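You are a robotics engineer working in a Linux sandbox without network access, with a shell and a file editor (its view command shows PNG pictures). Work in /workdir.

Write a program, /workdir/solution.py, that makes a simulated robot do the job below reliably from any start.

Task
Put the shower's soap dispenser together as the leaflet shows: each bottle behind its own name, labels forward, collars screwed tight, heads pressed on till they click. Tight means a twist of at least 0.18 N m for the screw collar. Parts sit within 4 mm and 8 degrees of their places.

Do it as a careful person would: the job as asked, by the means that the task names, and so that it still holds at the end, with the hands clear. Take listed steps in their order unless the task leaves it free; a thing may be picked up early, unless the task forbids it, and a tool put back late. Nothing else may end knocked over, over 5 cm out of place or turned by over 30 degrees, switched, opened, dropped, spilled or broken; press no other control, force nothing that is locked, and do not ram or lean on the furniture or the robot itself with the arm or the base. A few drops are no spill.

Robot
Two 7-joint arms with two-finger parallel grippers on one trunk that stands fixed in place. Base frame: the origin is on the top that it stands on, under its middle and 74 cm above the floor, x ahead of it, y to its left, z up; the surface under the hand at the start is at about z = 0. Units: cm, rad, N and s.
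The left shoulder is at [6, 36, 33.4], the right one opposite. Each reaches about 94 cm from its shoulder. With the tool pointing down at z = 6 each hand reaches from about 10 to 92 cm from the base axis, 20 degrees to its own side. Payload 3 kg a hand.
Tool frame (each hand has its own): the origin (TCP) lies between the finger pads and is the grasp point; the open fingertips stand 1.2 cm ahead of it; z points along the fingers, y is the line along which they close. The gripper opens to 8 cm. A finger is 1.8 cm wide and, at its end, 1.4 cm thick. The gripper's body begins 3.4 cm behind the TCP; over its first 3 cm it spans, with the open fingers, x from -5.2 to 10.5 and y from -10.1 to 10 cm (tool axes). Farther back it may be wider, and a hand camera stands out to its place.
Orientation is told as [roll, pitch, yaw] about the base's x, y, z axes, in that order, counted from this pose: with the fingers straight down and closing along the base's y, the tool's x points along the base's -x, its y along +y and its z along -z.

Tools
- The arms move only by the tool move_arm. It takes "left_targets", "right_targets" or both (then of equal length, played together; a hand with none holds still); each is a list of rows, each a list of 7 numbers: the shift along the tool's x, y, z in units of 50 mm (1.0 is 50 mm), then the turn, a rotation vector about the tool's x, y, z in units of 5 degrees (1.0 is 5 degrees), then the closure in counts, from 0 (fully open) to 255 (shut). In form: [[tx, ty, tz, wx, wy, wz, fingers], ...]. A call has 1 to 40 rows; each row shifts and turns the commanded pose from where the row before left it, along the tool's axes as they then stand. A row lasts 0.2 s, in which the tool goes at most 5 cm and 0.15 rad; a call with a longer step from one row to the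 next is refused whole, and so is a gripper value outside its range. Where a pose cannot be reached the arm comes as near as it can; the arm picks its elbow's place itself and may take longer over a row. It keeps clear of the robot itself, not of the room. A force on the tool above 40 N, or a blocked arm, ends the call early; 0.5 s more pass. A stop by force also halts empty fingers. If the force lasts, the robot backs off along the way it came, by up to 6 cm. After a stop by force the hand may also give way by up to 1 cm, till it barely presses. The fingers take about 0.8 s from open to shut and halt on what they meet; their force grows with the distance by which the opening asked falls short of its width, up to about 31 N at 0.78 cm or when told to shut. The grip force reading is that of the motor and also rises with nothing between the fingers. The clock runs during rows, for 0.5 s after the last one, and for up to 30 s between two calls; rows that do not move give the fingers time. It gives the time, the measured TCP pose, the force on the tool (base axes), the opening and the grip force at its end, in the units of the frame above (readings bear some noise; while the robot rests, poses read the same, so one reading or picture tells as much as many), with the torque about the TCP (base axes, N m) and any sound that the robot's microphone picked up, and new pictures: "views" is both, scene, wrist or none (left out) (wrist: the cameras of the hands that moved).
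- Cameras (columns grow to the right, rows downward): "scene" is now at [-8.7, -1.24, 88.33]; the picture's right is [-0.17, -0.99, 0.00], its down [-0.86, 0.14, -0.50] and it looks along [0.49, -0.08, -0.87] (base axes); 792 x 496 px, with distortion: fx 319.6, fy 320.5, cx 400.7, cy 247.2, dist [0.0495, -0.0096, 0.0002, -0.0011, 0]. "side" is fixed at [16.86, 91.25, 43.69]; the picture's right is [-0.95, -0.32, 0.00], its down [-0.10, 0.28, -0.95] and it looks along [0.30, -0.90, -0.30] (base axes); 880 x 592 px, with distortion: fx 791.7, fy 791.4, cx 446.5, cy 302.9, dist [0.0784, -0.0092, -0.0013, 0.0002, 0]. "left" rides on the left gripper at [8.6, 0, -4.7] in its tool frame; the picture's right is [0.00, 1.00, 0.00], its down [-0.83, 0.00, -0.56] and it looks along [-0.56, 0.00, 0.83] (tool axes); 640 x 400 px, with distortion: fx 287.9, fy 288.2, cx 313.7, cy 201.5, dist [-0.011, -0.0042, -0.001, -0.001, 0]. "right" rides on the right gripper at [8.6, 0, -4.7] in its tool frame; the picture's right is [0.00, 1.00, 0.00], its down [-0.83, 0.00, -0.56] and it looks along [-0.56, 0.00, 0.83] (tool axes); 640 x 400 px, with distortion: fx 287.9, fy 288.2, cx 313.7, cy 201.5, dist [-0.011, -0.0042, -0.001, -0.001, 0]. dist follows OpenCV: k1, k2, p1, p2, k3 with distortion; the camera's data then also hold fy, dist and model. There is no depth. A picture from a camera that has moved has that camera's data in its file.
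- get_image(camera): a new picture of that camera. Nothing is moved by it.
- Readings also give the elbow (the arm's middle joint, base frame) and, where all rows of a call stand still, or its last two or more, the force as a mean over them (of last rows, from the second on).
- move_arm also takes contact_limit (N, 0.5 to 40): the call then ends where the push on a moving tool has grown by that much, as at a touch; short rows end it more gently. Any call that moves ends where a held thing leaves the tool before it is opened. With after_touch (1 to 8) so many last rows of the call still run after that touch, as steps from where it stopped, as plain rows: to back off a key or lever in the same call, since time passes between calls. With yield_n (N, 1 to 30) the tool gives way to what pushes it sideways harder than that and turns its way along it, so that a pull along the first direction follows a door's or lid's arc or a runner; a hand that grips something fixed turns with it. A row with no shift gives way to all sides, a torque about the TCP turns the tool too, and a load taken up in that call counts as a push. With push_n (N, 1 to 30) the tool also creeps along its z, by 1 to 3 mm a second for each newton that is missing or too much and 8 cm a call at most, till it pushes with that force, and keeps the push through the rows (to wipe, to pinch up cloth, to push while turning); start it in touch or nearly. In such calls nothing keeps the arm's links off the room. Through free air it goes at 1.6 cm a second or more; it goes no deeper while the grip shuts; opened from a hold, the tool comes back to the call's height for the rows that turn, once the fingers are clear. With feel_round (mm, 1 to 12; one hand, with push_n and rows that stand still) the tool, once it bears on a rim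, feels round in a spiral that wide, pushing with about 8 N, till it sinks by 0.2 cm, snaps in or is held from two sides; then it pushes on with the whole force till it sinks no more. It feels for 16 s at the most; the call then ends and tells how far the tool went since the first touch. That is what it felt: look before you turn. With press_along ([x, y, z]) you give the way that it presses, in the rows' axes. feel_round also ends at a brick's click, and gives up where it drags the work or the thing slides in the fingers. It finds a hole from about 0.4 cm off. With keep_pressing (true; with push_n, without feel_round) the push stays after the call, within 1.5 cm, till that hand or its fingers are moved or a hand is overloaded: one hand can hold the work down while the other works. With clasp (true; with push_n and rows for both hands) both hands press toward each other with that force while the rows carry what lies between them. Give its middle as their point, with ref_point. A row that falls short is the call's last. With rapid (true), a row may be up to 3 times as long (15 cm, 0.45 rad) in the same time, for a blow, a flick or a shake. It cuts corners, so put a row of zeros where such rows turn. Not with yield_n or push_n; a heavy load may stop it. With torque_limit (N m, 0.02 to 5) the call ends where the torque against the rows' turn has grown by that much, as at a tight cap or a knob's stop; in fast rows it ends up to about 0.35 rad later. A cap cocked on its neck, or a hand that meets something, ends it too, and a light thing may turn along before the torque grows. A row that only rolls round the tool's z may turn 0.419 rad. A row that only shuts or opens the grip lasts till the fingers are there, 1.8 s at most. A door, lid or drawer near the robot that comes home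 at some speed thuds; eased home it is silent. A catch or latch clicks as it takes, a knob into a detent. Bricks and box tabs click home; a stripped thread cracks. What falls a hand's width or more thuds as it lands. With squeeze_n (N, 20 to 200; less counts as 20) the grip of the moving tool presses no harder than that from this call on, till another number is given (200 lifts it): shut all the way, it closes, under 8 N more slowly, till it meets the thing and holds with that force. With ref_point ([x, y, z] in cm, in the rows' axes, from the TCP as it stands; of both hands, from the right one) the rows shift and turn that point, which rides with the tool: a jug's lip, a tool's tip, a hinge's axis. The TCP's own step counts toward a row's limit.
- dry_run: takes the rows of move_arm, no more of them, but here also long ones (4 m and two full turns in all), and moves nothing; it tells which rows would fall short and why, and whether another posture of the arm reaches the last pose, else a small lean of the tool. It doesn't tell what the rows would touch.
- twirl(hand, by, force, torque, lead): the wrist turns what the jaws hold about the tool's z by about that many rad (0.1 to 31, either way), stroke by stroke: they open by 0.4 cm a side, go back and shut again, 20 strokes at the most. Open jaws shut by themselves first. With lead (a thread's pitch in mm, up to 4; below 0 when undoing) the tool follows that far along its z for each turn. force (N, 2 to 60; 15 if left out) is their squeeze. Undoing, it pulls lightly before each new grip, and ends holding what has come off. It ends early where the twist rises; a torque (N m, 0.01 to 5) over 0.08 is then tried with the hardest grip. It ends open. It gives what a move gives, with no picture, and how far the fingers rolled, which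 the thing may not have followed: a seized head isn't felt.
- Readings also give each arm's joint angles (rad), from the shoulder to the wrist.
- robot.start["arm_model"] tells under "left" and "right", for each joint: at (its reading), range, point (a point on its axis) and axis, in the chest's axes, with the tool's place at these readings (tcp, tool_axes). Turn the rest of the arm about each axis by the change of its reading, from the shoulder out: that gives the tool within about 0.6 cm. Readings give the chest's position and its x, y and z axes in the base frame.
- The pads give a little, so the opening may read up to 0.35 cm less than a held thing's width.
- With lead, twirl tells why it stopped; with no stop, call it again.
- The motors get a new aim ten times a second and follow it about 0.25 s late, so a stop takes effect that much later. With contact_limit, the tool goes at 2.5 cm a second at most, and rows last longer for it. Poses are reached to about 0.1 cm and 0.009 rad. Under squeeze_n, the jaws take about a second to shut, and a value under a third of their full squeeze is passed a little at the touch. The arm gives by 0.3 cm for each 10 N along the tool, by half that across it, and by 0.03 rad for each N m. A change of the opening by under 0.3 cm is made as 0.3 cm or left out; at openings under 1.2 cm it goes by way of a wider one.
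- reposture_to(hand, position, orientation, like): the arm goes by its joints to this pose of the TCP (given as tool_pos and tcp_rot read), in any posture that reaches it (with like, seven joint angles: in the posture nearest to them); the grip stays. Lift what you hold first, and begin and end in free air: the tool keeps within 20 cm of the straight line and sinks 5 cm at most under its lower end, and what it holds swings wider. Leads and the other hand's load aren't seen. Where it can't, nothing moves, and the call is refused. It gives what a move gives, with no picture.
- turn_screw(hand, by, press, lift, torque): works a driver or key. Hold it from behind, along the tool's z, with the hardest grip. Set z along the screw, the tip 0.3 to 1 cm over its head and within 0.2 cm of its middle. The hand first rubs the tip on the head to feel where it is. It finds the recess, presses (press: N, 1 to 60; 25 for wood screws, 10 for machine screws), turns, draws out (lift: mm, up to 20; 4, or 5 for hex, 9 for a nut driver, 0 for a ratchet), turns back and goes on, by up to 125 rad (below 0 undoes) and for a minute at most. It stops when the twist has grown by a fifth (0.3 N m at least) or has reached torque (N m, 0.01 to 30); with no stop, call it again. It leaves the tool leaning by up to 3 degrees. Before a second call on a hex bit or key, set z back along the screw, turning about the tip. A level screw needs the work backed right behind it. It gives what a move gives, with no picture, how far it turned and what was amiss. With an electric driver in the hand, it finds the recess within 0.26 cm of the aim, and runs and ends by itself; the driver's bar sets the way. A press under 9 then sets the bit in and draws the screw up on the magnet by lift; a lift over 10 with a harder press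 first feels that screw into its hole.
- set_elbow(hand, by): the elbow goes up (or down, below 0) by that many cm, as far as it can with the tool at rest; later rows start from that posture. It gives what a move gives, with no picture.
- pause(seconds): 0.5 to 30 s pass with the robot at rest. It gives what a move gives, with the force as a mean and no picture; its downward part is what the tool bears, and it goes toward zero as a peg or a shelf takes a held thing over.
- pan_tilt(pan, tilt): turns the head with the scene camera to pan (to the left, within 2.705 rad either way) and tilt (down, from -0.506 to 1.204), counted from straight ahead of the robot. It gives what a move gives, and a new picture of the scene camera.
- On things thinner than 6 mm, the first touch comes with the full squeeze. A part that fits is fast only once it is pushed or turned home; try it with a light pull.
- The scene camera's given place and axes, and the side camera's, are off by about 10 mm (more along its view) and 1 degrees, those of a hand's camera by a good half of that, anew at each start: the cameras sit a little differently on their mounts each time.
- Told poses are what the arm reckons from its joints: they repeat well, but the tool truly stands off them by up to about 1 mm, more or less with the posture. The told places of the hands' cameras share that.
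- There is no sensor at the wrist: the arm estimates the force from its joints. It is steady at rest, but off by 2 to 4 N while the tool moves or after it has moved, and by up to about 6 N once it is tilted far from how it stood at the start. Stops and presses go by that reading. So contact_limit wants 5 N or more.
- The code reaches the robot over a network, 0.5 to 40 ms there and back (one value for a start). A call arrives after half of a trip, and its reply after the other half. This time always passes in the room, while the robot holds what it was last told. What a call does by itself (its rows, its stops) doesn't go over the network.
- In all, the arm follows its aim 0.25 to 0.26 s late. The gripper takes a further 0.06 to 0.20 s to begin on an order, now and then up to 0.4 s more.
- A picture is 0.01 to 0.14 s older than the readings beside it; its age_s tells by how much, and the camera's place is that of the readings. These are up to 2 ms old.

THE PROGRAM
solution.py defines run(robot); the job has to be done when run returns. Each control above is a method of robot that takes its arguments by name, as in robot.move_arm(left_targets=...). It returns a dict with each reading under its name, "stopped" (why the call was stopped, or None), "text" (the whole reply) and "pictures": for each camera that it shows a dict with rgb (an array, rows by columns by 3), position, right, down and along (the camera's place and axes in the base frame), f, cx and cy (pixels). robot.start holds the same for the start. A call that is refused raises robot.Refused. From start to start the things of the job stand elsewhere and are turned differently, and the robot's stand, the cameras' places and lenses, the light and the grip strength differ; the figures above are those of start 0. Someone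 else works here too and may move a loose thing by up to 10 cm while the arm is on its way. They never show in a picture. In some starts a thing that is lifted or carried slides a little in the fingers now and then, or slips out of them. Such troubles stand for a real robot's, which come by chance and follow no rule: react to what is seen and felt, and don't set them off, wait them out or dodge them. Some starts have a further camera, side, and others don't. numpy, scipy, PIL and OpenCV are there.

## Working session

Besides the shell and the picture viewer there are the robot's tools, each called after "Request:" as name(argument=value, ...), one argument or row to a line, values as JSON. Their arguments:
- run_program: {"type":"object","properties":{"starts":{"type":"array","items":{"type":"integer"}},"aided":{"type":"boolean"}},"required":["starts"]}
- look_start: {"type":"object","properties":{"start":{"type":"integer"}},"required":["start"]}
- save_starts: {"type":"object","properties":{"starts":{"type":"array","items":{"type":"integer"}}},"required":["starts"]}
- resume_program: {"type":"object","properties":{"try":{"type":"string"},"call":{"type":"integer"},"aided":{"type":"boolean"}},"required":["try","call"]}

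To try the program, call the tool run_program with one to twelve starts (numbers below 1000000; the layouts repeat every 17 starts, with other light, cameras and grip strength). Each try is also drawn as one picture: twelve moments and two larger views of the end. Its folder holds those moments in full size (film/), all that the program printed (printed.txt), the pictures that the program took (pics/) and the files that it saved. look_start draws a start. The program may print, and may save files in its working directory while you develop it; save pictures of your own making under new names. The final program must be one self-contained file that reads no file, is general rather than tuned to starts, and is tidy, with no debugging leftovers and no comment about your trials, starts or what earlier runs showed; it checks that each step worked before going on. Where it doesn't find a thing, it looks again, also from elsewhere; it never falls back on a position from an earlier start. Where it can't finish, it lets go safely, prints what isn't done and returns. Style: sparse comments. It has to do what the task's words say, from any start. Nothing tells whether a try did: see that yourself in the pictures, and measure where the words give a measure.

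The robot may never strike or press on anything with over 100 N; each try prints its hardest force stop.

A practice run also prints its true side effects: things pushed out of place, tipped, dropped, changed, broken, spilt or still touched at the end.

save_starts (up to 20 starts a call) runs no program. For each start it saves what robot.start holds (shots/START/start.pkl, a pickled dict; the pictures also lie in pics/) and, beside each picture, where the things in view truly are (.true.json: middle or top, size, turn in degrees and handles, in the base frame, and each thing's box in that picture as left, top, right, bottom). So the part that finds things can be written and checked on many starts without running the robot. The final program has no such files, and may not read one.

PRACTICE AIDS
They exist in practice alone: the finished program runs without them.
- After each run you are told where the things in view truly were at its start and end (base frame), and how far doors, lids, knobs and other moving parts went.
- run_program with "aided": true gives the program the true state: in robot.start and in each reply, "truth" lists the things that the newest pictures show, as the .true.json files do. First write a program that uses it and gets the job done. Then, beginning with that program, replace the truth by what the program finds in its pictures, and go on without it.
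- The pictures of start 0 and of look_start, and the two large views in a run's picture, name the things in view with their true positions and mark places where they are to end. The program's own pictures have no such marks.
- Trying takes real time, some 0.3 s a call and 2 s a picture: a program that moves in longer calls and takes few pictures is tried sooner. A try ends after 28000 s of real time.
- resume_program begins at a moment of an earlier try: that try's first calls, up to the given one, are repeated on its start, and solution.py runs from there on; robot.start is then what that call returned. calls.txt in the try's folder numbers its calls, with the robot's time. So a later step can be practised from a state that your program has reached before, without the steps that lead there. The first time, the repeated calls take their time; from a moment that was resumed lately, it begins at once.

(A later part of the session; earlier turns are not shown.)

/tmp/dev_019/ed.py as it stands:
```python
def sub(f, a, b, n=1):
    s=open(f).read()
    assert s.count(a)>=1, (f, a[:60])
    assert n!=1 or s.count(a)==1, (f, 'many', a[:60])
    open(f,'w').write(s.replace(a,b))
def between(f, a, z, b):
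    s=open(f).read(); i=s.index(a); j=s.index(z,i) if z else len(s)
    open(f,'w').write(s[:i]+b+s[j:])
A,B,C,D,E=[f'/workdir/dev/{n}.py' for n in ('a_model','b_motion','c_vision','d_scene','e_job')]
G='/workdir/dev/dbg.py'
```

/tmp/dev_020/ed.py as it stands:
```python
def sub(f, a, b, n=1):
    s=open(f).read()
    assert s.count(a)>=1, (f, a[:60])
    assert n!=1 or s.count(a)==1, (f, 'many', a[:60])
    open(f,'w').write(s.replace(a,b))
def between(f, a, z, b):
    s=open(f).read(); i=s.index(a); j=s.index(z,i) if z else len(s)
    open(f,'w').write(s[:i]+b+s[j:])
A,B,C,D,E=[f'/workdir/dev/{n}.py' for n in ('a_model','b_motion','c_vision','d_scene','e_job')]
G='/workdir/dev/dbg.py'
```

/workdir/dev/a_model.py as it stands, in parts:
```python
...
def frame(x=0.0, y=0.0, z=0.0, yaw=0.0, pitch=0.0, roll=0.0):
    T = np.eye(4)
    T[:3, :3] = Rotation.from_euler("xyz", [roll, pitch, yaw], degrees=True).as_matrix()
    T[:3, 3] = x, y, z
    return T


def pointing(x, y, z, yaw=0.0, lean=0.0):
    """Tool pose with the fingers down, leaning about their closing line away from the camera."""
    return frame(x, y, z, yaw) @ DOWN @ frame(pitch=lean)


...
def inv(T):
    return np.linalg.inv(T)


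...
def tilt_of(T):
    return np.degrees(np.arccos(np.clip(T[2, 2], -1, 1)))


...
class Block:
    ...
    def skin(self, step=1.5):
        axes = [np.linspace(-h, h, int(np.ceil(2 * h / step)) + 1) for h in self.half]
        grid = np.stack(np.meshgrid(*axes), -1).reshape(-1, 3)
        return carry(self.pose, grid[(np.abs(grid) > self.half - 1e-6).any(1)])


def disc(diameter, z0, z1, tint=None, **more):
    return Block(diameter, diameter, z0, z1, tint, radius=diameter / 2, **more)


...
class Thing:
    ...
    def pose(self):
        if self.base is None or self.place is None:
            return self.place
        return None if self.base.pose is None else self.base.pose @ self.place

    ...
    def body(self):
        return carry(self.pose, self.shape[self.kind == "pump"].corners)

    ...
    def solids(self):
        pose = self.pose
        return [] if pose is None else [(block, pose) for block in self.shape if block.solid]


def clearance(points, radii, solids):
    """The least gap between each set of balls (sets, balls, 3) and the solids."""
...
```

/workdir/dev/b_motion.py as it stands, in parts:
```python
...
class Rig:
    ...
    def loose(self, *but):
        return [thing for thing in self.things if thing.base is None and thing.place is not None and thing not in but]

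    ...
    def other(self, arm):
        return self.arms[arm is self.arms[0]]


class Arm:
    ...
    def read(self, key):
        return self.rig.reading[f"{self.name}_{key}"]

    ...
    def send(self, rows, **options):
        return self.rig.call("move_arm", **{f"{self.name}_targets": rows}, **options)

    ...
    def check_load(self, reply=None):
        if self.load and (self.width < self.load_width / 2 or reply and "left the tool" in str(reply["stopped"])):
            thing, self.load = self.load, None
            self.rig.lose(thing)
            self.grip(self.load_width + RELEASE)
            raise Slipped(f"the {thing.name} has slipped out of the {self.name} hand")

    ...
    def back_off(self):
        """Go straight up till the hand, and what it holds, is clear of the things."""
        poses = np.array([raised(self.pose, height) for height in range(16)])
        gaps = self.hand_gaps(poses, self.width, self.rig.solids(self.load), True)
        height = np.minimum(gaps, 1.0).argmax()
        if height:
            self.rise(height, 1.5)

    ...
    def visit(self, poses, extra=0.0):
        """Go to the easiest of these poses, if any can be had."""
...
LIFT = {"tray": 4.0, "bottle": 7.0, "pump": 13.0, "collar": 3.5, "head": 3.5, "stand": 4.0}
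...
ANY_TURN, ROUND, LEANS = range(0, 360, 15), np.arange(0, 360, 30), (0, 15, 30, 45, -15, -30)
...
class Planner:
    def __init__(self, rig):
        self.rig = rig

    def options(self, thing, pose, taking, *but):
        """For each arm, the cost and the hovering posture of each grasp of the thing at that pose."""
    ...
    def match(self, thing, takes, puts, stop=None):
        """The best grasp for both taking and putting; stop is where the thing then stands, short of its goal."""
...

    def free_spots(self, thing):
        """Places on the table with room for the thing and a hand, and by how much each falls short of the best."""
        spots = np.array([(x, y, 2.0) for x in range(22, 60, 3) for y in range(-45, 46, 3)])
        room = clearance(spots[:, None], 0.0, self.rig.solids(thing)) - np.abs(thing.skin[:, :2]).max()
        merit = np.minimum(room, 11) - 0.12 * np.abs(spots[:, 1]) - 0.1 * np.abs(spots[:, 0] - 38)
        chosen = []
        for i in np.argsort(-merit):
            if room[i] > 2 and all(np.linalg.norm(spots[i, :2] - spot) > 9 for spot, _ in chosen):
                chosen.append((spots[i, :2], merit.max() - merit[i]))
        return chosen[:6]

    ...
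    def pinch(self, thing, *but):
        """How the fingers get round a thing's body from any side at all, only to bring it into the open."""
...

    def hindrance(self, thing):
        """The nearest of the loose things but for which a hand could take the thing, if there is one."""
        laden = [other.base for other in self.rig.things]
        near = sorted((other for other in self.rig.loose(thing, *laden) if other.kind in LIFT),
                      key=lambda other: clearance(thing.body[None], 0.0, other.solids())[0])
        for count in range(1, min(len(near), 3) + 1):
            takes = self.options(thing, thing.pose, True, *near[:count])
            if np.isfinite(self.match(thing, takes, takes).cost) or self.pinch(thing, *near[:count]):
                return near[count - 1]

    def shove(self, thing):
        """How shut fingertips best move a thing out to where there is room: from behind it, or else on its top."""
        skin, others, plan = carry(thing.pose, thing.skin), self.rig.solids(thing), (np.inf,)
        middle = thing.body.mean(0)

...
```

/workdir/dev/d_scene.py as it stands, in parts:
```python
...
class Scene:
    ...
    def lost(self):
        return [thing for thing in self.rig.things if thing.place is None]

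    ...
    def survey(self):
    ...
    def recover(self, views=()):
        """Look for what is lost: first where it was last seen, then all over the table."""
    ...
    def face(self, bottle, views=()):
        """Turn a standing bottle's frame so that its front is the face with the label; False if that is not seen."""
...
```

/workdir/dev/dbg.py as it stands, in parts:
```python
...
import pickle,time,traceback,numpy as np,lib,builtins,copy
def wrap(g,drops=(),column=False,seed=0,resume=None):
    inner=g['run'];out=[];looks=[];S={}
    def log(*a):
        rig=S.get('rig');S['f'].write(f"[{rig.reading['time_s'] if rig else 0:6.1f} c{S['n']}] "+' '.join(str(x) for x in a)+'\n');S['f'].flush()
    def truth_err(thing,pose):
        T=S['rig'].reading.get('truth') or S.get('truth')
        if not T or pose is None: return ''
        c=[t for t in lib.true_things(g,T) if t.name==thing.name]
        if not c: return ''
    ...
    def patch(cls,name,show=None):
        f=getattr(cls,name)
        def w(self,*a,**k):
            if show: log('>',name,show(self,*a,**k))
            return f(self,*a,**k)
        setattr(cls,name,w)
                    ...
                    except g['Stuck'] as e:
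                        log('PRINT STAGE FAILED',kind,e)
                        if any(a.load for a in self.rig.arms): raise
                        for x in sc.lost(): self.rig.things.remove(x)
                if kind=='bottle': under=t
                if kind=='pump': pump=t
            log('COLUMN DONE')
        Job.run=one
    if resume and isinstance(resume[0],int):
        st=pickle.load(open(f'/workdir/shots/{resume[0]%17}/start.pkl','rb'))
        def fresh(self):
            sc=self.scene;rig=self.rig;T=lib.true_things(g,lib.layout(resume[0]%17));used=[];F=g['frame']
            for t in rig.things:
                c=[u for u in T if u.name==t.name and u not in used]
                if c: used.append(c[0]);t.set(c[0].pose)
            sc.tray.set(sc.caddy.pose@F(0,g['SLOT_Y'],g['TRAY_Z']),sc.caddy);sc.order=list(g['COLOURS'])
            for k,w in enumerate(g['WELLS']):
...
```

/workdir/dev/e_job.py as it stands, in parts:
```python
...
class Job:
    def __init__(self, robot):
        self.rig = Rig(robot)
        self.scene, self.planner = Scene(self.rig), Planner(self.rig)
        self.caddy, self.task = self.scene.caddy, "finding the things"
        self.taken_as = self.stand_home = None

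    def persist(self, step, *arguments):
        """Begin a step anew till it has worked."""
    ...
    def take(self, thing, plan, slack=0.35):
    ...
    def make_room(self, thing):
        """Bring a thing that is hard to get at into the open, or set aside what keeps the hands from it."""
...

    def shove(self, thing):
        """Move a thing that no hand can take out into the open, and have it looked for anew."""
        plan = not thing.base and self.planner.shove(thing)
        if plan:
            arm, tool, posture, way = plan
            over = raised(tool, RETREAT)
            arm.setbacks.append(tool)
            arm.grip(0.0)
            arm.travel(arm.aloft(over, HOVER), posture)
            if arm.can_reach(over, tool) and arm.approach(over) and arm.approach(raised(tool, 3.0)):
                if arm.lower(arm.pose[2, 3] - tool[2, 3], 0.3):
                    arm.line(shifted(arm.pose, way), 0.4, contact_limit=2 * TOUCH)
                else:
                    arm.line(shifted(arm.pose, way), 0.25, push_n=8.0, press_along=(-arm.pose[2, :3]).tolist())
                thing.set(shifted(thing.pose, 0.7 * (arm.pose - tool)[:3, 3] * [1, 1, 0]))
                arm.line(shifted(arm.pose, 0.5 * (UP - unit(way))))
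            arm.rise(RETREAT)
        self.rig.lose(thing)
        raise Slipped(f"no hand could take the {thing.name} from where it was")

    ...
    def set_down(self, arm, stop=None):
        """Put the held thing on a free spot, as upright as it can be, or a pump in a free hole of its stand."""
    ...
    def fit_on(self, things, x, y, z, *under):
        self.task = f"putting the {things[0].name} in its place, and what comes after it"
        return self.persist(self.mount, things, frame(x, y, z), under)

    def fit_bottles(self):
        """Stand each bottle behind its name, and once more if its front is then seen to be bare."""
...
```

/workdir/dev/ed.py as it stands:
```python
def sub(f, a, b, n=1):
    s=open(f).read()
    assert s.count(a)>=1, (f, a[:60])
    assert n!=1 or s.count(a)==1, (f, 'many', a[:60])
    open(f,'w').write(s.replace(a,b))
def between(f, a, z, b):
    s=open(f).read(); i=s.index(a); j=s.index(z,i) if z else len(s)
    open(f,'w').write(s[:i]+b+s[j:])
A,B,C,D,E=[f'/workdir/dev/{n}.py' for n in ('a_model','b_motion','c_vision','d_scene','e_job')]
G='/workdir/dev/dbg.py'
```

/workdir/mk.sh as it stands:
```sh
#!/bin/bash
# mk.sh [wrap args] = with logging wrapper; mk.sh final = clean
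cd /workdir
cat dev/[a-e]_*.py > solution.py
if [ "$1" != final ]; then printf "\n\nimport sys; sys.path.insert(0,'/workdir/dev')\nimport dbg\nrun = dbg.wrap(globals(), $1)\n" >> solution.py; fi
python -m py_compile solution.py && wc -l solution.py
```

```bash
cd /workdir/dev && cat lib.py | head -60 && cat t63.py | head -40
```

```text
import pickle,json,time,sys,glob,os
def load_parts(g,*names):
    for n in names: exec(compile(open(f'/workdir/dev/{n}.py').read(),n,'exec'),g)
class Fake:
    class Refused(Exception): pass
    def __init__(s,start): s.start=start
def true_things(g,T):
    import numpy as np
    frame=g['frame'];out=[]
    def Thing(k,P,c=None):
        t=g['Thing'](k,c);t.set(P);return t
    for t in T:
        n=t['name'];c=t['centre'];z=t['foot_top_z'][0];P=frame(c[0],c[1],z,t['yaw'])
        if 'caddy' in n: th=Thing('caddy',P)
        elif 'tray' in n: th=Thing('tray',P)
        elif 'bottle' in n: th=Thing('bottle',P,n.split()[0])
        elif 'dip pump' in n: th=Thing('pump',P@frame(z=10.8))
        elif 'collar' in n: th=Thing('collar',P)
        elif 'head' in n: th=Thing('head',P@frame(y=1.5))
        elif 'stand' in n: th=Thing('stand',P)
        elif 'leaflet' in n: th=Thing('leaflet',P)
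        else: continue
        th.tilt=t['tilt'];out.append(th)
    return out
def layout(s):
    seen=[]
    for f in sorted(glob.glob(f'/workdir/shots/{s%17}/pics/*.true.json')):
        for t in json.load(open(f))['things']:
            if not any(u['name']==t['name'] and u['centre']==t['centre'] for u in seen): seen.append(t)
    return seen
class FakeArm:
    def __init__(s,name):
        import numpy as np
        s.name=name;s.fix=np.eye(4);s.width=8.0
def dataset(g,path):
    L=pickle.load(open(path,'rb'));arms={h:FakeArm(h) for h in ('left','right')};views=[];seen=[]
    for tag,h,pic,r in L:
        arms[h].width=r[h+'_width'];v=g['View'](pic,arms[h]);v.tag=tag;v.reply=r;views.append(v)
        for t in r.get('truth',[]):
            if not any(u['name']==t['name'] and u['centre']==t['centre'] for u in seen): seen.append(t)
    return views,true_things(g,seen),arms
def draw(g,view,items,scale=1):
    import cv2,numpy as np
    im=cv2.resize(view.lens['rgb'][...,::-1].copy(),None,fx=scale,fy=scale,interpolation=cv2.INTER_CUBIC)
    for thing,pose,solids in items:
        e=g['edges_in'](view,thing,pose,solids)
        if not len(e.points): continue
        px=view.project(g['carry'](pose,e.points));o,c=g['measure'](view,e,px)
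        for p,oo,cc in zip(px,o,c):
            q=((p+.5)*scale-.5).round().astype(int);im[max(q[1]-scale//2,0):q[1]+1,max(q[0]-scale//2,0):q[0]+1]=(0,255,0) if cc>.5 and abs(oo)<1.3 else (0,0,255)
    return im
def sheet(ims,f,cols):
    import cv2,numpy as np
    ims=list(ims)
    while len(ims)%cols: ims.append(ims[0]*0)
    cv2.imwrite(f,np.vstack([np.hstack(ims[i:i+cols]) for i in range(0,len(ims),cols)]))
from rep import *
import lib
def world(layout, done):
    start=pickle.load(open(f'/workdir/shots/{layout}/start.pkl','rb'));job=Job(Fake(start));rig=job.rig;sc=job.scene
    T=lib.true_things(globals(),lib.layout(layout));used=[]
    for t in rig.things:
        c=[u for u in T if u.name==t.name and u not in used]
        if c: used.append(c[0]);t.set(c[0].pose)
    sc.tray.set(sc.caddy.pose@frame(0,SLOT_Y,TRAY_Z),sc.caddy)
    for k,w in enumerate(WELLS):
        list(sc.bottles.values())[k].set(sc.caddy.pose@frame(*w,BOTTLE_Z),sc.caddy);sc.pumps[k].set(sc.caddy.pose@frame(*w,PUMP_Z),sc.caddy);sc.collars[k].set(sc.caddy.pose@frame(*w,COLLAR_END),sc.caddy)
    return job,rig,sc
def put(rig,arm,q,width=8.0):
    T=arm.chain.forward(q[None])[2][0];r=dict(rig.reading)
    r[arm.name+'_joint angles']=q.tolist();r[arm.name+'_tool_pos']=T[:3,3].tolist();r[arm.name+'_tcp_rot']=Rotation.from_matrix((T@DOWN)[:3,:3]).as_euler('xyz').tolist();r[arm.name+'_width']=width;rig.reading=r
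if __name__=='__main__':
    job,rig,sc=world(13,0)
    h=min(sc.heads,key=lambda t:t.pose[0,3]);k=0
    for t in sc.heads:
        if t is not h: t.set(sc.caddy.pose@frame(*WELLS[k],HEAD_END),sc.caddy);k+=1
    goal=sc.caddy.pose@frame(*WELLS[2],HEAD_END)
    th,plan=job.planner.plan([h],goal);print(plan.cost,plan.arm.name,plan.direct,plan.posture,h.pose[:3,3])
    takes=job.planner.options(h,h.pose,True);puts=job.planner.options(h,goal,False)
    print([ (c.min(),p.min()) for (c,_),(p,_) in zip(takes,puts)], job.planner.detour(h,takes,puts).cost)
    L,R=rig.arms;put(rig,R,R.home_posture)
    tool=raised(h.pose@plan.grasp,3.5);q,s=L.chain.solve(tool[None],plan.posture);put(rig,L,q[0],2.1);print(q,s)
    solids=rig.solids(h)
    for sl in (.5,1.5):
      for z in CRUISES:
        e=L.aloft(tool,z,sl);q2,s=L.chain.solve(e[None],q[0]);print(sl,z,e[:3,3],s,L.hand_gaps(e[None],2.1,solids),L.arm_gaps(q2,solids,R.joints),clearance(*L.chain.balls(q2),solids))
```

```bash
cd /workdir/dev && cat > /tmp/e1.py <<'EOF'
from ed import *
sub(B,'''    def free_spots(self, thing):
        """Places on the table with room for the thing and a hand, and by how much each falls short of the best."""
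        spots = np.array([(x, y, 2.0) for x in range(22, 60, 3) for y in range(-45, 46, 3)])
        room = clearance(spots[:, None], 0.0, self.rig.solids(thing)) - np.abs(thing.skin[:, :2]).max()
''','''    def free_spots(self, thing):
        """Places on the table with room for the thing and a hand, and by how much each falls short of the best."""
        spots = np.array([(x, y, 2.0) for x in range(22, 60, 3) for y in range(-45, 46, 3)])
        spared = [(disc(24, 0, 4), frame(*other.body.mean(0)[:2])) for other in self.rig.loose(thing) if other is self.boxed_in]
        room = clearance(spots[:, None], 0.0, self.rig.solids(thing) + spared) - np.abs(thing.skin[:, :2]).max()
''')
sub(B,'''    def __init__(self, rig):
        self.rig = rig

    def options(''','''    def __init__(self, rig):
        self.rig, self.boxed_in = rig, None

    def options(''')
between(B,'    def hindrance(self, thing):','    def shove(self, thing):','''    def hindrance(self, thing):
        """The loose thing but for which a hand could take the thing, or else the nearest, if it cannot even be shoved."""
        def gap(other):
            return clearance(thing.body[None], 0.0, other.solids())[0]

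        laden, self.boxed_in = [other.base for other in self.rig.things], thing
        near = sorted((other for other in self.rig.loose(thing, *laden) if other.kind in LIFT and gap(other) < 20), key=gap)
        for count in range(1, min(len(near), 3) + 1):
            takes = self.options(thing, thing.pose, True, *near[:count])
            if np.isfinite(self.match(thing, takes, takes).cost) or self.pinch(thing, *near[:count]):
                return near[count - 1]
        return near[0] if near and gap(near[0]) < 12 and not self.shove(thing) else None

''')
sub(G,'def wrap(g,drops=(),column=False,seed=0,resume=None):','def wrap(g,drops=(),column=False,seed=0,resume=None,loop=0):')
sub(G,"    if resume and isinstance(resume[0],int):","""    patch(Job,'make_room',lambda s,t:f"{t.name} {t.pose[:3,3].round(1)} tilt {g['tilt_of'](t.pose):.0f}")
    if loop:
        def looped(self):
            sc=self.scene;rig=self.rig;views=sc.survey();W=g['WELLS'];F=g['frame']
            self.persist(lambda:[sc.face(b,views) for b in sc.bottles.values()])
            self.fit_on([sc.tray],0.0,g['SLOT_Y'],g['TRAY_Z']);bottles=self.fit_bottles()
            for w,b in zip(W,bottles): self.fit_on(sc.pumps,*w,g['PUMP_Z'],b)
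            log('LOOP START');exec(open('/workdir/dev/x4.py').read(),dict(g,self=self,sc=sc,rig=rig,log=log,S=S,loop=loop,seed=seed))
        Job.run=looped
    if resume and isinstance(resume[0],int):""")
EOF
python /tmp/e1.py
cat > x4.py <<'EOF'
rng=np.random.default_rng(seed+int(100*abs(sc.caddy.pose[0,3])))
def fetch(t):
    t,plan=self.planner.plan([t],None)
    if not np.isfinite(plan.cost): self.make_room(t)
    self.take(t,plan);return plan.arm
pool=[sc.heads[0],sc.collars[0],sc.heads[1],sc.heads[2],sc.collars[1]];hard=0
for trial in range(4*loop):
    t=pool[0];t.haunts=[t.pose]
    try:
        arm=self.persist(fetch,t);log('PRINT FETCHED',t.name,'trial',trial)
        if hard>=loop: self.set_down(arm);break
        for _ in range(30):
            p=(sc.caddy.pose@F(rng.uniform(-15,15),rng.uniform(8,11)) if (F:=frame) and rng.random()<.7 else sc.caddy.pose@F(rng.choice([-1,1])*rng.uniform(13.5,16),rng.uniform(-2,8)))[:2,3]
            if clearance(np.r_[p,2.0][None,None],0.0,rig.solids(t))[0]<1.5: continue
            tools=np.array([pointing(*p,z,yaw,lean) for z in (5,7,9,12,15,18,21) for yaw in ROUND for lean in (0,30)])
            if arm.visit(tools,tools[:,2,3]): break
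        log('DROP',t.name,t.pose[:3,3].round(1))
        arm.send([[0]*6+[int(255*(1-(arm.load_width+.6)/8))]]);arm.send([[0]*6+[255]])
        try: arm.check_load()
        except Slipped: arm.back_off()
        sc.recover();o=self.planner.options(t,t.pose,True);easy=np.isfinite(self.planner.match(t,o,o).cost);hard+=not easy
        log('PRINT LANDED',t.name,(inv(sc.caddy.pose)@t.pose)[:3,3].round(1),round(tilt_of(t.pose)),'easy' if easy else 'HARD')
        if easy and rng.random()<.5: pool=pool[1:]+pool[:1]
    except Stuck as e:
        log('PRINT TRIAL FAILED',t.name,e);pool=pool[1:]
        if any(a.load for a in rig.arms) or not pool: raise
        for x in sc.lost(): rig.things.remove(x)
if self.stand_home is not None: self.persist(self.return_stand)
log('PRINT LOOP DONE')
EOF
cd .. && ./mk.sh "loop=2,seed=1" && cat sum.sh ev.sh
```

```text
1888 solution.py
#!/bin/bash
# sum.sh NNN : unusual lines of each log
for d in /workdir/runs/$1_*; do echo "== $(basename $d) $(tail -1 $d/log.txt) feel:$(grep -c 'first touch' $d/log.txt) released:$(grep -c '> release' $d/log.txt)"; grep -E "PRINT|REFUSED|OFF|> lose|Error|force on the tool (was|rose|exce)" $d/log.txt | cut -c1-${2:-150} | head -${3:-8}; done
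#!/bin/bash
# ev.sh run [width] [lines]: events
grep -E "PRINT|FOUND|DROP|> take|> (drag|shove)|> release|OFF|REFUSED|passed its limit|DONE|Error" /workdir/runs/$1/log.txt | grep -v "put down, to be" | cut -c1-${2:-130} | head -${3:-60}Traceback (most recent call last):
  File "/tmp/e1.py", line 1, in <module>
    from ed import *
ModuleNotFoundError: No module named 'ed'
```

```bash
cd /workdir/dev && PYTHONPATH=/workdir/dev python /tmp/e1.py && cd .. && ./mk.sh "loop=2,seed=1"
```

```text
1892 solution.py
```

Request:
run_program(
  starts=[1,5,9,13],
)

```text
start 1: the program ran to its end; ended at 2216 s after 874 calls; force stops 1, the hardest at 40 N; side effects: none; picture: runs/051_start1/film.png
truly, at the start (base frame, cm): dispenser caddy middle [58.0, 5.6, 1.8], turned 179.0 degrees; drip tray middle [15.8, 4.4, 1.1], turned 80.0 degrees; green dispenser bottle middle [26.1, 30.4, 6.1], turned -93.0 degrees; dip pump middle [48.1, -14.0, 8.8], turned -62.0 degrees; orange dispenser bottle middle [37.2, 37.5, 6.1], turned -14.0 degrees; dip pump middle [50.9, -19.3, 8.8], turned -62.0 degrees; blue dispenser bottle middle [36.8, 22.7, 6.1], turned 96.0 degrees; dip pump middle [53.7, -24.7, 8.8], turned -62.0 degrees; screw collar middle [26.9, 2.0, 1.0], turned 118.0 degrees; pump head middle [31.4, -4.2, 1.1], turned -114.0 degrees; screw collar middle [37.9, -12.4, 1.0], turned 99.0 degrees; pump head middle [27.6, -10.4, 1.1], turned -71.0 degrees; screw collar middle [34.6, -22.7, 1.0], turned 60.0 degrees; pump head middle [15.5, -11.3, 1.1], turned -123.0 degrees; leaflet middle [62.1, 39.5, 13.3], turned -91.0 degrees; pump stand middle [50.9, -19.3, 6.1], turned -62.0 degrees
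truly, at the end (base frame, cm): dispenser caddy middle [58.0, 5.6, 1.8], turned 179.0 degrees; drip tray middle [58.0, 8.9, 3.9], turned 179.0 degrees; green dispenser bottle middle [65.7, 2.7, 7.1], turned 179.0 degrees; dip pump middle [50.2, 2.8, 9.8], turned -46.0 degrees; orange dispenser bottle middle [58.0, 2.7, 7.1], turned 179.0 degrees; dip pump middle [58.0, 2.8, 9.8], turned -46.0 degrees; blue dispenser bottle middle [50.3, 2.8, 7.1], turned 179.0 degrees; dip pump middle [65.7, 2.6, 9.8], turned -47.0 degrees; screw collar middle [18.5, 35.5, 1.7], turned 114.0 degrees; pump head middle [25.1, -0.5, 0.8], turned -130.0 degrees; screw collar middle [37.9, -12.4, 1.0], turned 99.0 degrees; pump head middle [81.8, 5.4, 1.1], turned -34.0 degrees; screw collar middle [58.0, -2.8, 1.0], turned 23.0 degrees; pump head middle [42.9, 5.7, 0.8], turned 74.0 degrees

start 5: the program ran to its end; ended at 1042 s after 566 calls; force stops 0; side effects: none; picture: runs/051_start5/film.png
truly, at the start (base frame, cm): dispenser caddy middle [44.9, -17.0, 1.8], turned -176.0 degrees; drip tray middle [26.8, -4.5, 1.1], turned 173.0 degrees; green dispenser bottle middle [40.4, 25.9, 6.1], turned -100.0 degrees; dip pump middle [43.0, -35.3, 8.8], turned -79.0 degrees; orange dispenser bottle middle [22.8, 7.3, 6.1], turned -112.0 degrees; dip pump middle [44.2, -41.2, 8.8], turned -79.0 degrees; blue dispenser bottle middle [33.2, 15.5, 6.1], turned -134.0 degrees; dip pump middle [45.4, -47.1, 8.8], turned -79.0 degrees; screw collar middle [27.1, -18.4, 1.0], turned 115.0 degrees; pump head middle [17.4, -21.5, 1.1], turned -83.0 degrees; screw collar middle [34.3, -33.2, 1.0], turned 106.0 degrees; pump head middle [21.0, -26.6, 1.1], turned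 -113.0 degrees; screw collar middle [32.4, -43.1, 1.0], turned 82.0 degrees; pump head middle [25.2, -42.7, 1.1], turned -97.0 degrees; leaflet middle [66.3, 17.6, 13.3], turned -82.0 degrees; pump stand middle [44.2, -41.2, 6.1], turned -79.0 degrees
truly, at the end (base frame, cm): dispenser caddy middle [44.9, -17.0, 1.8], turned -176.0 degrees; drip tray middle [44.8, -13.7, 3.9], turned -176.0 degrees; green dispenser bottle middle [52.9, -19.3, 7.1], turned -176.0 degrees; dip pump middle [37.3, -20.3, 9.8], turned -56.0 degrees; orange dispenser bottle middle [45.1, -19.8, 7.1], turned -176.0 degrees; dip pump middle [45.0, -19.8, 9.8], turned -56.0 degrees; blue dispenser bottle middle [37.3, -20.4, 7.1], turned -175.0 degrees; dip pump middle [52.8, -19.4, 9.8], turned -41.0 degrees; screw collar middle [27.1, -18.4, 1.0], turned 115.0 degrees; pump head middle [17.4, -21.5, 1.1], turned -83.0 degrees; screw collar middle [34.3, -33.2, 1.0], turned 106.0 degrees; pump head middle [36.5, 26.4, 0.8], turned -84.0 degrees; screw collar middle [32.4, -43.1, 1.0], turned 82.0 degrees; pump head middle [25.2, -42.7, 1.1], turned -97.0 degrees

start 9: the program ran to its end; ended at 1355 s after 680 calls; force stops 0; side effects: none; picture: runs/051_start9/film.png
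truly, at the start (base frame, cm): dispenser caddy middle [54.9, 3.4, 1.8], turned -6.0 degrees; drip tray middle [29.6, 15.7, 1.1], turned -67.0 degrees; green dispenser bottle middle [44.2, 40.9, 6.1], turned 52.0 degrees; dip pump middle [44.5, -11.7, 8.8], turned -80.0 degrees; orange dispenser bottle middle [25.7, 30.1, 6.1], turned -99.0 degrees; dip pump middle [45.5, -17.6, 8.8], turned -80.0 degrees; blue dispenser bottle middle [47.9, 22.4, 6.1], turned 172.0 degrees; dip pump middle [46.5, -23.5, 8.8], turned -80.0 degrees; screw collar middle [35.3, -2.8, 1.0], turned 98.0 degrees; pump head middle [25.7, -1.4, 1.1], turned -56.0 degrees; screw collar middle [35.1, -13.0, 1.0], turned 72.0 degrees; pump head middle [20.6, -12.6, 1.1], turned 168.0 degrees; screw collar middle [35.4, -24.9, 1.0], turned 55.0 degrees; pump head middle [16.3, -21.3, 1.1], turned 54.0 degrees; leaflet middle [65.3, 40.7, 13.3], turned -85.0 degrees; pump stand middle [45.5, -17.6, 6.1], turned -80.0 degrees
truly, at the end (base frame, cm): dispenser caddy middle [54.9, 3.4, 1.8], turned -6.0 degrees; drip tray middle [54.5, 0.0, 3.9], turned 174.0 degrees; green dispenser bottle middle [47.5, 7.0, 7.1], turned -6.0 degrees; dip pump middle [62.9, 5.3, 9.8], turned -51.0 degrees; orange dispenser bottle middle [55.3, 6.1, 7.1], turned -6.0 degrees; dip pump middle [55.3, 6.0, 9.8], turned -52.0 degrees; blue dispenser bottle middle [62.9, 5.4, 7.1], turned -6.0 degrees; dip pump middle [47.6, 7.0, 9.8], turned -51.0 degrees; screw collar middle [69.0, 19.1, 1.2], turned -70.0 degrees; pump head middle [37.4, 8.5, 0.8], turned -164.0 degrees; screw collar middle [35.1, -13.0, 1.0], turned 72.0 degrees; pump head middle [22.2, 1.6, 0.8], turned 167.0 degrees; screw collar middle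 [35.4, -24.9, 1.0], turned 55.0 degrees; pump head middle [16.3, -21.3, 1.1], turned 54.0 degrees

start 13: the program ran to its end; ended at 4547 s after 1726 calls; force stops 0; side effects: none; picture: runs/051_start13/film.png
truly, at the start (base frame, cm): dispenser caddy middle [32.4, -1.8, 1.8], turned 124.0 degrees; drip tray middle [50.7, -5.2, 1.1], turned -88.0 degrees; green dispenser bottle middle [30.0, 30.4, 6.1], turned -71.0 degrees; dip pump middle [51.1, -24.7, 8.8], turned -85.0 degrees; orange dispenser bottle middle [30.7, 18.1, 6.1], turned -126.0 degrees; dip pump middle [51.6, -30.7, 8.8], turned -85.0 degrees; blue dispenser bottle middle [40.2, 17.2, 6.1], turned -43.0 degrees; dip pump middle [52.2, -36.7, 8.8], turned -85.0 degrees; screw collar middle [35.4, -22.1, 1.0], turned 118.0 degrees; pump head middle [26.8, -25.1, 1.1], turned -106.0 degrees; screw collar middle [42.7, -26.0, 1.0], turned 80.0 degrees; pump head middle [20.5, -29.7, 1.1], turned -91.0 degrees; screw collar middle [36.8, -31.8, 1.0], turned -73.0 degrees; pump head middle [23.3, -35.6, 1.1], turned -67.0 degrees; leaflet middle [65.8, 21.6, 13.3], turned -86.0 degrees; pump stand middle [51.6, -30.7, 6.1], turned -85.0 degrees
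truly, at the end (base frame, cm): dispenser caddy middle [32.3, -1.4, 1.8], turned 123.0 degrees; drip tray middle [35.2, 0.4, 3.9], turned -57.0 degrees; green dispenser bottle middle [34.2, -9.5, 7.1], turned 123.0 degrees; dip pump middle [25.7, 3.5, 9.8], turned -42.0 degrees; orange dispenser bottle middle [30.0, -3.0, 7.1], turned 123.0 degrees; dip pump middle [30.0, -3.0, 9.8], turned -42.0 degrees; blue dispenser bottle middle [25.7, 3.5, 7.1], turned 123.0 degrees; dip pump middle [34.1, -9.4, 9.8], turned -42.0 degrees; screw collar middle [26.7, -9.8, 1.0], turned 27.0 degrees; pump head middle [37.3, 23.7, 1.1], turned -167.0 degrees; screw collar middle [42.7, -26.0, 1.0], turned 80.0 degrees; pump head middle [30.2, -12.5, 0.8], turned -63.0 degrees; screw collar middle [36.8, -31.8, 1.0], turned -73.0 degrees; pump head middle [23.3, -35.6, 1.1], turned -67.0 degrees
```

```bash
cd /workdir && for s in 1 5 9 13; do echo "== $s"; sed -n '/LOOP START/,$p' runs/051_start$s/log.txt | grep -E "PRINT|> make_room|> shove|passed its|Error|> take (stand|.*bottle)" | grep -v "has slipped out" | cut -c1-140 | head -50; done
```

```text
== 1
[ 479.6 c283] PRINT the head is not where it was
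[ 520.6 c305]    move_arm right stopped:  row 1 (right hand): the force on the tool passed its limit at 40 N (the readings are from heard: N
[ 521.8 c306] PRINT FETCHED head trial 0
[ 555.1 c324] PRINT LANDED head [-1.8 10.5  2.2] 179 easy
[ 585.6 c338] PRINT FETCHED collar trial 1
[ 649.9 c369] PRINT LANDED collar [ 41.  -28.5   1.7] 90 HARD
[ 649.9 c369] > make_room collar [17.6 34.9  1.7] tilt 90
[ 649.9 c369] > shove collar [17.6 34.9  1.7]
[ 649.9 c369] PRINT no hand could take the collar from where it was
[ 670.3 c375] > make_room collar [17.6 34.9  1.7] tilt 90
[ 670.3 c375] > shove collar [17.6 34.9  1.7]
[ 670.3 c375] PRINT no hand could take the collar from where it was
[ 690.4 c381] > make_room collar [17.6 34.9  1.7] tilt 90
[ 690.4 c381] > shove collar [17.6 34.9  1.7]
[ 690.4 c381] PRINT no hand could take the collar from where it was
[ 710.0 c387] > make_room collar [17.6 34.8  1.7] tilt 90
[ 710.0 c387] > shove collar [17.6 34.8  1.7]
[ 710.0 c387] PRINT no hand could take the collar from where it was
[ 730.5 c393] > make_room collar [17.6 34.9  1.7] tilt 90
[ 730.5 c393] > shove collar [17.6 34.9  1.7]
[ 730.5 c393] PRINT no hand could take the collar from where it was
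[ 751.3 c399] > make_room collar [17.6 34.8  1.7] tilt 90
[ 751.3 c399] > shove collar [17.6 34.8  1.7]
[ 751.3 c399] PRINT no hand could take the collar from where it was
[ 771.7 c405] > make_room collar [17.6 34.9  1.7] tilt 90
[ 771.7 c405] > shove collar [17.6 34.9  1.7]
[ 771.7 c405] PRINT no hand could take the collar from where it was
[ 791.9 c411] > make_room collar [17.6 34.9  1.7] tilt 90
[ 791.9 c411] > shove collar [17.6 34.9  1.7]
[ 791.9 c411] PRINT no hand could take the collar from where it was
[ 812.6 c417] > make_room collar [17.6 34.9  1.7] tilt 90
[ 812.6 c417] > shove collar [17.6 34.9  1.7]
[ 812.6 c417] PRINT no hand could take the collar from where it was
[ 832.9 c423] > make_room collar [17.6 34.9  1.7] tilt 90
[ 832.9 c423] > shove collar [17.6 34.9  1.7]
[ 832.9 c423] PRINT no hand could take the collar from where it was
[ 853.3 c429] > make_room collar [17.6 34.9  1.7] tilt 90
[ 853.3 c429] > shove collar [17.6 34.9  1.7]
[ 853.3 c429] PRINT no hand could take the collar from where it was
[ 873.6 c435] > make_room collar [17.6 34.9  1.7] tilt 90
[ 873.6 c435] > shove collar [17.6 34.9  1.7]
[ 873.6 c435] PRINT no hand could take the collar from where it was
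[ 894.2 c441] > make_room collar [17.6 34.9  1.7] tilt 90
[ 894.2 c441] > shove collar [17.6 34.9  1.7]
[ 894.2 c441] PRINT no hand could take the collar from where it was
[ 914.5 c447] > make_room collar [17.6 34.8  1.7] tilt 90
[ 914.5 c447] > shove collar [17.6 34.8  1.7]
[ 914.5 c447] PRINT no hand could take the collar from where it was
[ 934.7 c453] > make_room collar [17.6 34.8  1.7] tilt 90
[ 934.7 c453] > shove collar [17.6 34.8  1.7]
== 5
[ 411.2 c249] > make_room head [ 22.4 -27.1   0. ] tilt 0
[ 491.7 c277] PRINT the head has been brought into the open
[ 526.0 c293] PRINT FETCHED head trial 0
[ 572.9 c317] PRINT LANDED head [21.1  9.8  1.1] 90 HARD
[ 572.9 c317] > make_room head [ 24.7 -28.3   1.1] tilt 90
[ 629.9 c343] PRINT the head has been brought into the open
[ 673.7 c370] PRINT FETCHED head trial 1
[ 725.5 c395] PRINT LANDED head [11.9 10.2  1.1] 90 HARD
[ 725.5 c395] > make_room head [ 33.9 -28.    1.1] tilt 90
[ 725.5 c395] > take stand right cost 3.5 at [ 44.3 -41.1   0. ] lean 0 tilt 0 rel 0 w 4.4 direct False
[ 776.6 c421] PRINT the stand was in the way, and has been set aside
[ 776.6 c421] > make_room head [ 33.8 -27.9   1.1] tilt 90
[ 827.7 c449] PRINT the head has been brought into the open
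[ 878.1 c472] PRINT the left hand missed the head
[ 905.2 c489] PRINT the right hand missed the head
[ 919.9 c497] PRINT the head is not where it was
[ 966.2 c521] PRINT FETCHED head trial 2
[1001.3 c541] > take stand right cost 2.3 at [37.1  2.6  0. ] lean 0 tilt 0 rel 0 w 4.4 direct True
[1038.6 c565] PRINT LOOP DONE
== 9
[ 500.9 c297] PRINT FETCHED head trial 0
[ 531.0 c317] PRINT LANDED head [-16.2   3.2   1.1] 90 easy
[ 556.8 c328] PRINT FETCHED collar trial 1
[ 591.5 c349] PRINT LANDED collar [12.3 17.1  2. ] 177 HARD
[ 591.5 c349] > make_room collar [69.  19.1  2. ] tilt 177
[ 591.5 c349] > shove collar [69.  19.1  2. ]
[ 591.5 c349] PRINT no hand could take the collar from where it was
[ 622.1 c361] > make_room collar [69.  19.1  2. ] tilt 177
[ 622.1 c361] > shove collar [69.  19.1  2. ]
[ 622.1 c361] PRINT no hand could take the collar from where it was
[ 652.6 c373] > make_room collar [69. 19.  2.] tilt 177
[ 652.6 c373] > shove collar [69. 19.  2.]
[ 652.6 c373] PRINT no hand could take the collar from where it was
[ 682.7 c385] > make_room collar [69.  19.1  2. ] tilt 177
[ 682.7 c385] > shove collar [69.  19.1  2. ]
[ 682.7 c385] PRINT no hand could take the collar from where it was
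[ 712.2 c397] > make_room collar [69.  19.1  2. ] tilt 177
[ 712.2 c397] > shove collar [69.  19.1  2. ]
[ 712.2 c397] PRINT no hand could take the collar from where it was
[ 741.6 c409] > make_room collar [69.  19.1  2. ] tilt 177
[ 741.6 c409] > shove collar [69.  19.1  2. ]
[ 741.6 c409] PRINT no hand could take the collar from where it was
[ 771.5 c421] > make_room collar [69.  19.1  2. ] tilt 177
[ 771.5 c421] > shove collar [69.  19.1  2. ]
[ 771.5 c421] PRINT no hand could take the collar from where it was
[ 801.5 c433] > make_room collar [69.  19.1  2. ] tilt 177
[ 801.5 c433] > shove collar [69.  19.1  2. ]
[ 801.5 c433] PRINT no hand could take the collar from where it was
[ 832.3 c445] > make_room collar [69.  19.1  2. ] tilt 177
[ 832.3 c445] > shove collar [69.  19.1  2. ]
[ 832.3 c445] PRINT no hand could take the collar from where it was
[ 862.3 c457] > make_room collar [69.  19.1  2. ] tilt 177
[ 862.3 c457] > shove collar [69.  19.1  2. ]
[ 862.3 c457] PRINT no hand could take the collar from where it was
[ 892.2 c469] > make_room collar [69.  19.1  2. ] tilt 177
[ 892.2 c469] > shove collar [69.  19.1  2. ]
[ 892.2 c469] PRINT no hand could take the collar from where it was
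[ 923.0 c481] > make_room collar [69.  19.1  2. ] tilt 177
[ 923.0 c481] > shove collar [69.  19.1  2. ]
[ 923.0 c481] PRINT no hand could take the collar from where it was
[ 952.7 c493] > make_room collar [69.  19.1  2. ] tilt 177
[ 952.7 c493] > shove collar [69.  19.1  2. ]
[ 952.7 c493] PRINT no hand could take the collar from where it was
[ 982.2 c505] > make_room collar [69.  19.1  2. ] tilt 177
[ 982.2 c505] > shove collar [69.  19.1  2. ]
[ 982.2 c505] PRINT no hand could take the collar from where it was
[1012.5 c517] > make_room collar [69.  19.1  2. ] tilt 177
[1012.5 c517] > shove collar [69.  19.1  2. ]
[1012.5 c517] PRINT no hand could take the collar from where it was
[1041.9 c529] > make_room collar [69.  19.1  2. ] tilt 177
== 13
[ 464.2 c260] PRINT FETCHED head trial 0
[ 510.9 c284] PRINT LANDED head [-5.3  7.5  1.1] 90 HARD
[ 510.9 c284] > make_room head [ 29.1 -10.3   1.1] tilt 90
[ 510.9 c284] > shove head [ 29.1 -10.3   1.1]
[ 564.2 c295] PRINT no hand could take the head from where it was
[ 589.5 c307] > make_room head [ 29.7 -10.1   1.1] tilt 90
[ 589.5 c307] > shove head [ 29.7 -10.1   1.1]
[ 637.7 c317] PRINT no hand could take the head from where it was
[ 668.8 c333] > make_room head [ 29.8 -10.1   1.1] tilt 90
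[ 668.8 c333] > shove head [ 29.8 -10.1   1.1]
[ 715.1 c343] PRINT no hand could take the head from where it was
[ 749.1 c359] > make_room head [ 29.8 -10.1   1.1] tilt 90
[ 749.1 c359] > shove head [ 29.8 -10.1   1.1]
[ 794.6 c369] PRINT no hand could take the head from where it was
[ 827.8 c385] > make_room head [ 29.8 -10.1   1.1] tilt 90
[ 827.8 c385] > shove head [ 29.8 -10.1   1.1]
[ 874.0 c395] PRINT no hand could take the head from where it was
[ 907.9 c411] > make_room head [ 29.8 -10.1   1.1] tilt 90
[ 907.9 c411] > shove head [ 29.8 -10.1   1.1]
[ 953.5 c421] PRINT no hand could take the head from where it was
[ 986.2 c437] > make_room head [ 29.8 -10.1   1.1] tilt 90
[ 986.2 c437] > shove head [ 29.8 -10.1   1.1]
[1029.7 c447] PRINT no hand could take the head from where it was
[1063.5 c463] > make_room head [ 29.8 -10.1   1.1] tilt 90
[1063.5 c463] > shove head [ 29.8 -10.1   1.1]
[1109.3 c473] PRINT no hand could take the head from where it was
[1140.7 c489] > make_room head [ 29.8 -10.1   1.1] tilt 90
[1140.7 c489] > shove head [ 29.8 -10.1   1.1]
[1184.7 c499] PRINT no hand could take the head from where it was
[1217.3 c515] > make_room head [ 29.8 -10.1   1.1] tilt 90
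[1217.3 c515] > shove head [ 29.8 -10.1   1.1]
[1261.9 c525] PRINT no hand could take the head from where it was
[1295.8 c541] > make_room head [ 29.7 -10.1   1.1] tilt 90
[1295.8 c541] > shove head [ 29.7 -10.1   1.1]
[1341.9 c551] PRINT no hand could take the head from where it was
[1376.0 c567] > make_room head [ 29.7 -10.1   1.1] tilt 90
[1376.0 c567] > shove head [ 29.7 -10.1   1.1]
[1422.7 c577] PRINT no hand could take the head from where it was
[1455.1 c593] > make_room head [ 29.8 -10.1   1.1] tilt 90
[1455.1 c593] > shove head [ 29.8 -10.1   1.1]
[1498.1 c603] PRINT no hand could take the head from where it was
[1532.0 c619] > make_room head [ 29.8 -10.1   1.1] tilt 90
[1532.0 c619] > shove head [ 29.8 -10.1   1.1]
[1579.9 c629] PRINT no hand could take the head from where it was
[1612.4 c645] > make_room head [ 29.8 -10.1   1.1] tilt 90
[1612.4 c645] > shove head [ 29.8 -10.1   1.1]
[1658.3 c655] PRINT no hand could take the head from where it was
[1690.8 c671] > make_room head [ 29.7 -10.1   1.1] tilt 90
[1690.8 c671] > shove head [ 29.7 -10.1   1.1]
[1734.4 c681] PRINT no hand could take the head from where it was
```

```bash
cd /workdir && awk '/LOOP START/{f=1} f' runs/051_start1/log.txt | head -50 | cut -c1-260
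```

```text
[ 461.4 c274] LOOP START
[ 461.4 c274] > take head right cost 4.2 at [32.7 -4.6  0. ] lean 15 tilt 0 rel 15 w 2.15 direct False
[ 475.5 c279]     v68 follow head s0.75 n57 moved 0.13/2.7 
[ 479.6 c283]     v69 follow head s0.00 n107 moved 0.00/0.0 
[ 479.6 c283] > lose head [32.8 -4.7  0. ]
[ 479.6 c283] PRINT the head is not where it was
[ 479.6 c283] > examine head [32.8 -4.7  0. ] tilt 0
[ 493.4 c293] > search 3 views ['head'][]
[ 493.4 c293]   FOUND head centre [38.5 -2.1  0. ] tilt 0
[ 493.4 c293] > take head right cost 4.5 at [38.5 -2.1  0. ] lean 0 tilt 0 rel 0 w 2.15 direct False
[ 512.9 c298]     v73 follow head s0.84 n56 moved 0.07/0.2 
[ 517.2 c302]     v74 follow head s0.86 n96 moved 0.04/0.1 
[ 520.6 c305]    move_arm right stopped:  row 1 (right hand): the force on the tool passed its limit at 40 N (the readings are from heard: None [38.4, -2.09, 1.56] [-0.4, 1.2, -1.0] 2.13
[ 521.8 c306] PRINT FETCHED head trial 0
[ 530.5 c309] DROP head [64.3 -3.9 10.7]
[ 531.9 c310]    move_arm right stopped: None heard: thud [64.35, -4.74, 12.04] [-0.7, 1.0, 0.0] 2.73
[ 532.8 c311] > lose head [64.3 -4.  10.7]
[ 538.3 c316] > search 1 views ['head'][]
[ 538.3 c316]   FOUND head centre [59.6 -4.9  1.1] tilt 180
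[ 538.3 c316] > examine head [59.6 -4.9  2.1] tilt 180
[ 555.1 c324] > search 3 views ['head'][]
[ 555.1 c324]   FOUND head centre [59.7 -4.9  1.2] tilt 179
[ 555.1 c324] PRINT LANDED head [-1.8 10.5  2.2] 179 easy
[ 555.1 c324] > take collar left cost 3.7 at [26.8  2.2  0. ] lean 15 tilt 0 rel 15 w 3.35 direct False
[ 575.9 c330]     v79 follow collar s1.00 n65 moved 0.16/0.0 
[ 580.1 c334]     v80 follow collar s0.99 n118 moved 0.07/0.0 
[ 585.6 c338] PRINT FETCHED collar trial 1
[ 590.4 c341] DROP collar [43.3 -4.4 10.3]
[ 592.4 c343] > lose collar [43.3 -4.4 10.3]
[ 597.3 c347] > search 1 views ['collar'][]
[ 601.5 c349] > search 2 views ['collar'][]
[ 606.1 c351] > search 2 views ['collar'][]
[ 611.7 c353] > search 2 views ['collar'][]
[ 616.5 c356] > search 2 views ['collar'][]
[ 622.4 c358] > search 2 views ['collar'][]
[ 627.6 c360] > search 2 views ['collar'][]
[ 632.9 c362] > search 2 views ['collar'][]
[ 632.9 c362]   FOUND collar centre [18.4 35.2  1.7] tilt 90
[ 632.9 c362] > examine collar [17.6 34.8  1.7] tilt 90
[ 649.9 c369] > search 3 views ['collar'][]
[ 649.9 c369]   FOUND collar centre [18.5 35.3  1.7] tilt 90
[ 649.9 c369] PRINT LANDED collar [ 41.  -28.5   1.7] 90 HARD
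[ 649.9 c369] > make_room collar [17.6 34.9  1.7] tilt 90
[ 649.9 c369] > shove collar [17.6 34.9  1.7]
[ 649.9 c369] > lose collar [17.6 34.9  1.7]
[ 649.9 c369] PRINT no hand could take the collar from where it was
[ 649.9 c369] > examine collar [17.6 34.9  1.7] tilt 90
[ 670.3 c375] > search 3 views ['collar'][]
[ 670.3 c375]   FOUND collar centre [18.5 35.3  1.7] tilt 90
[ 670.3 c375] > make_room collar [17.6 34.9  1.7] tilt 90
```

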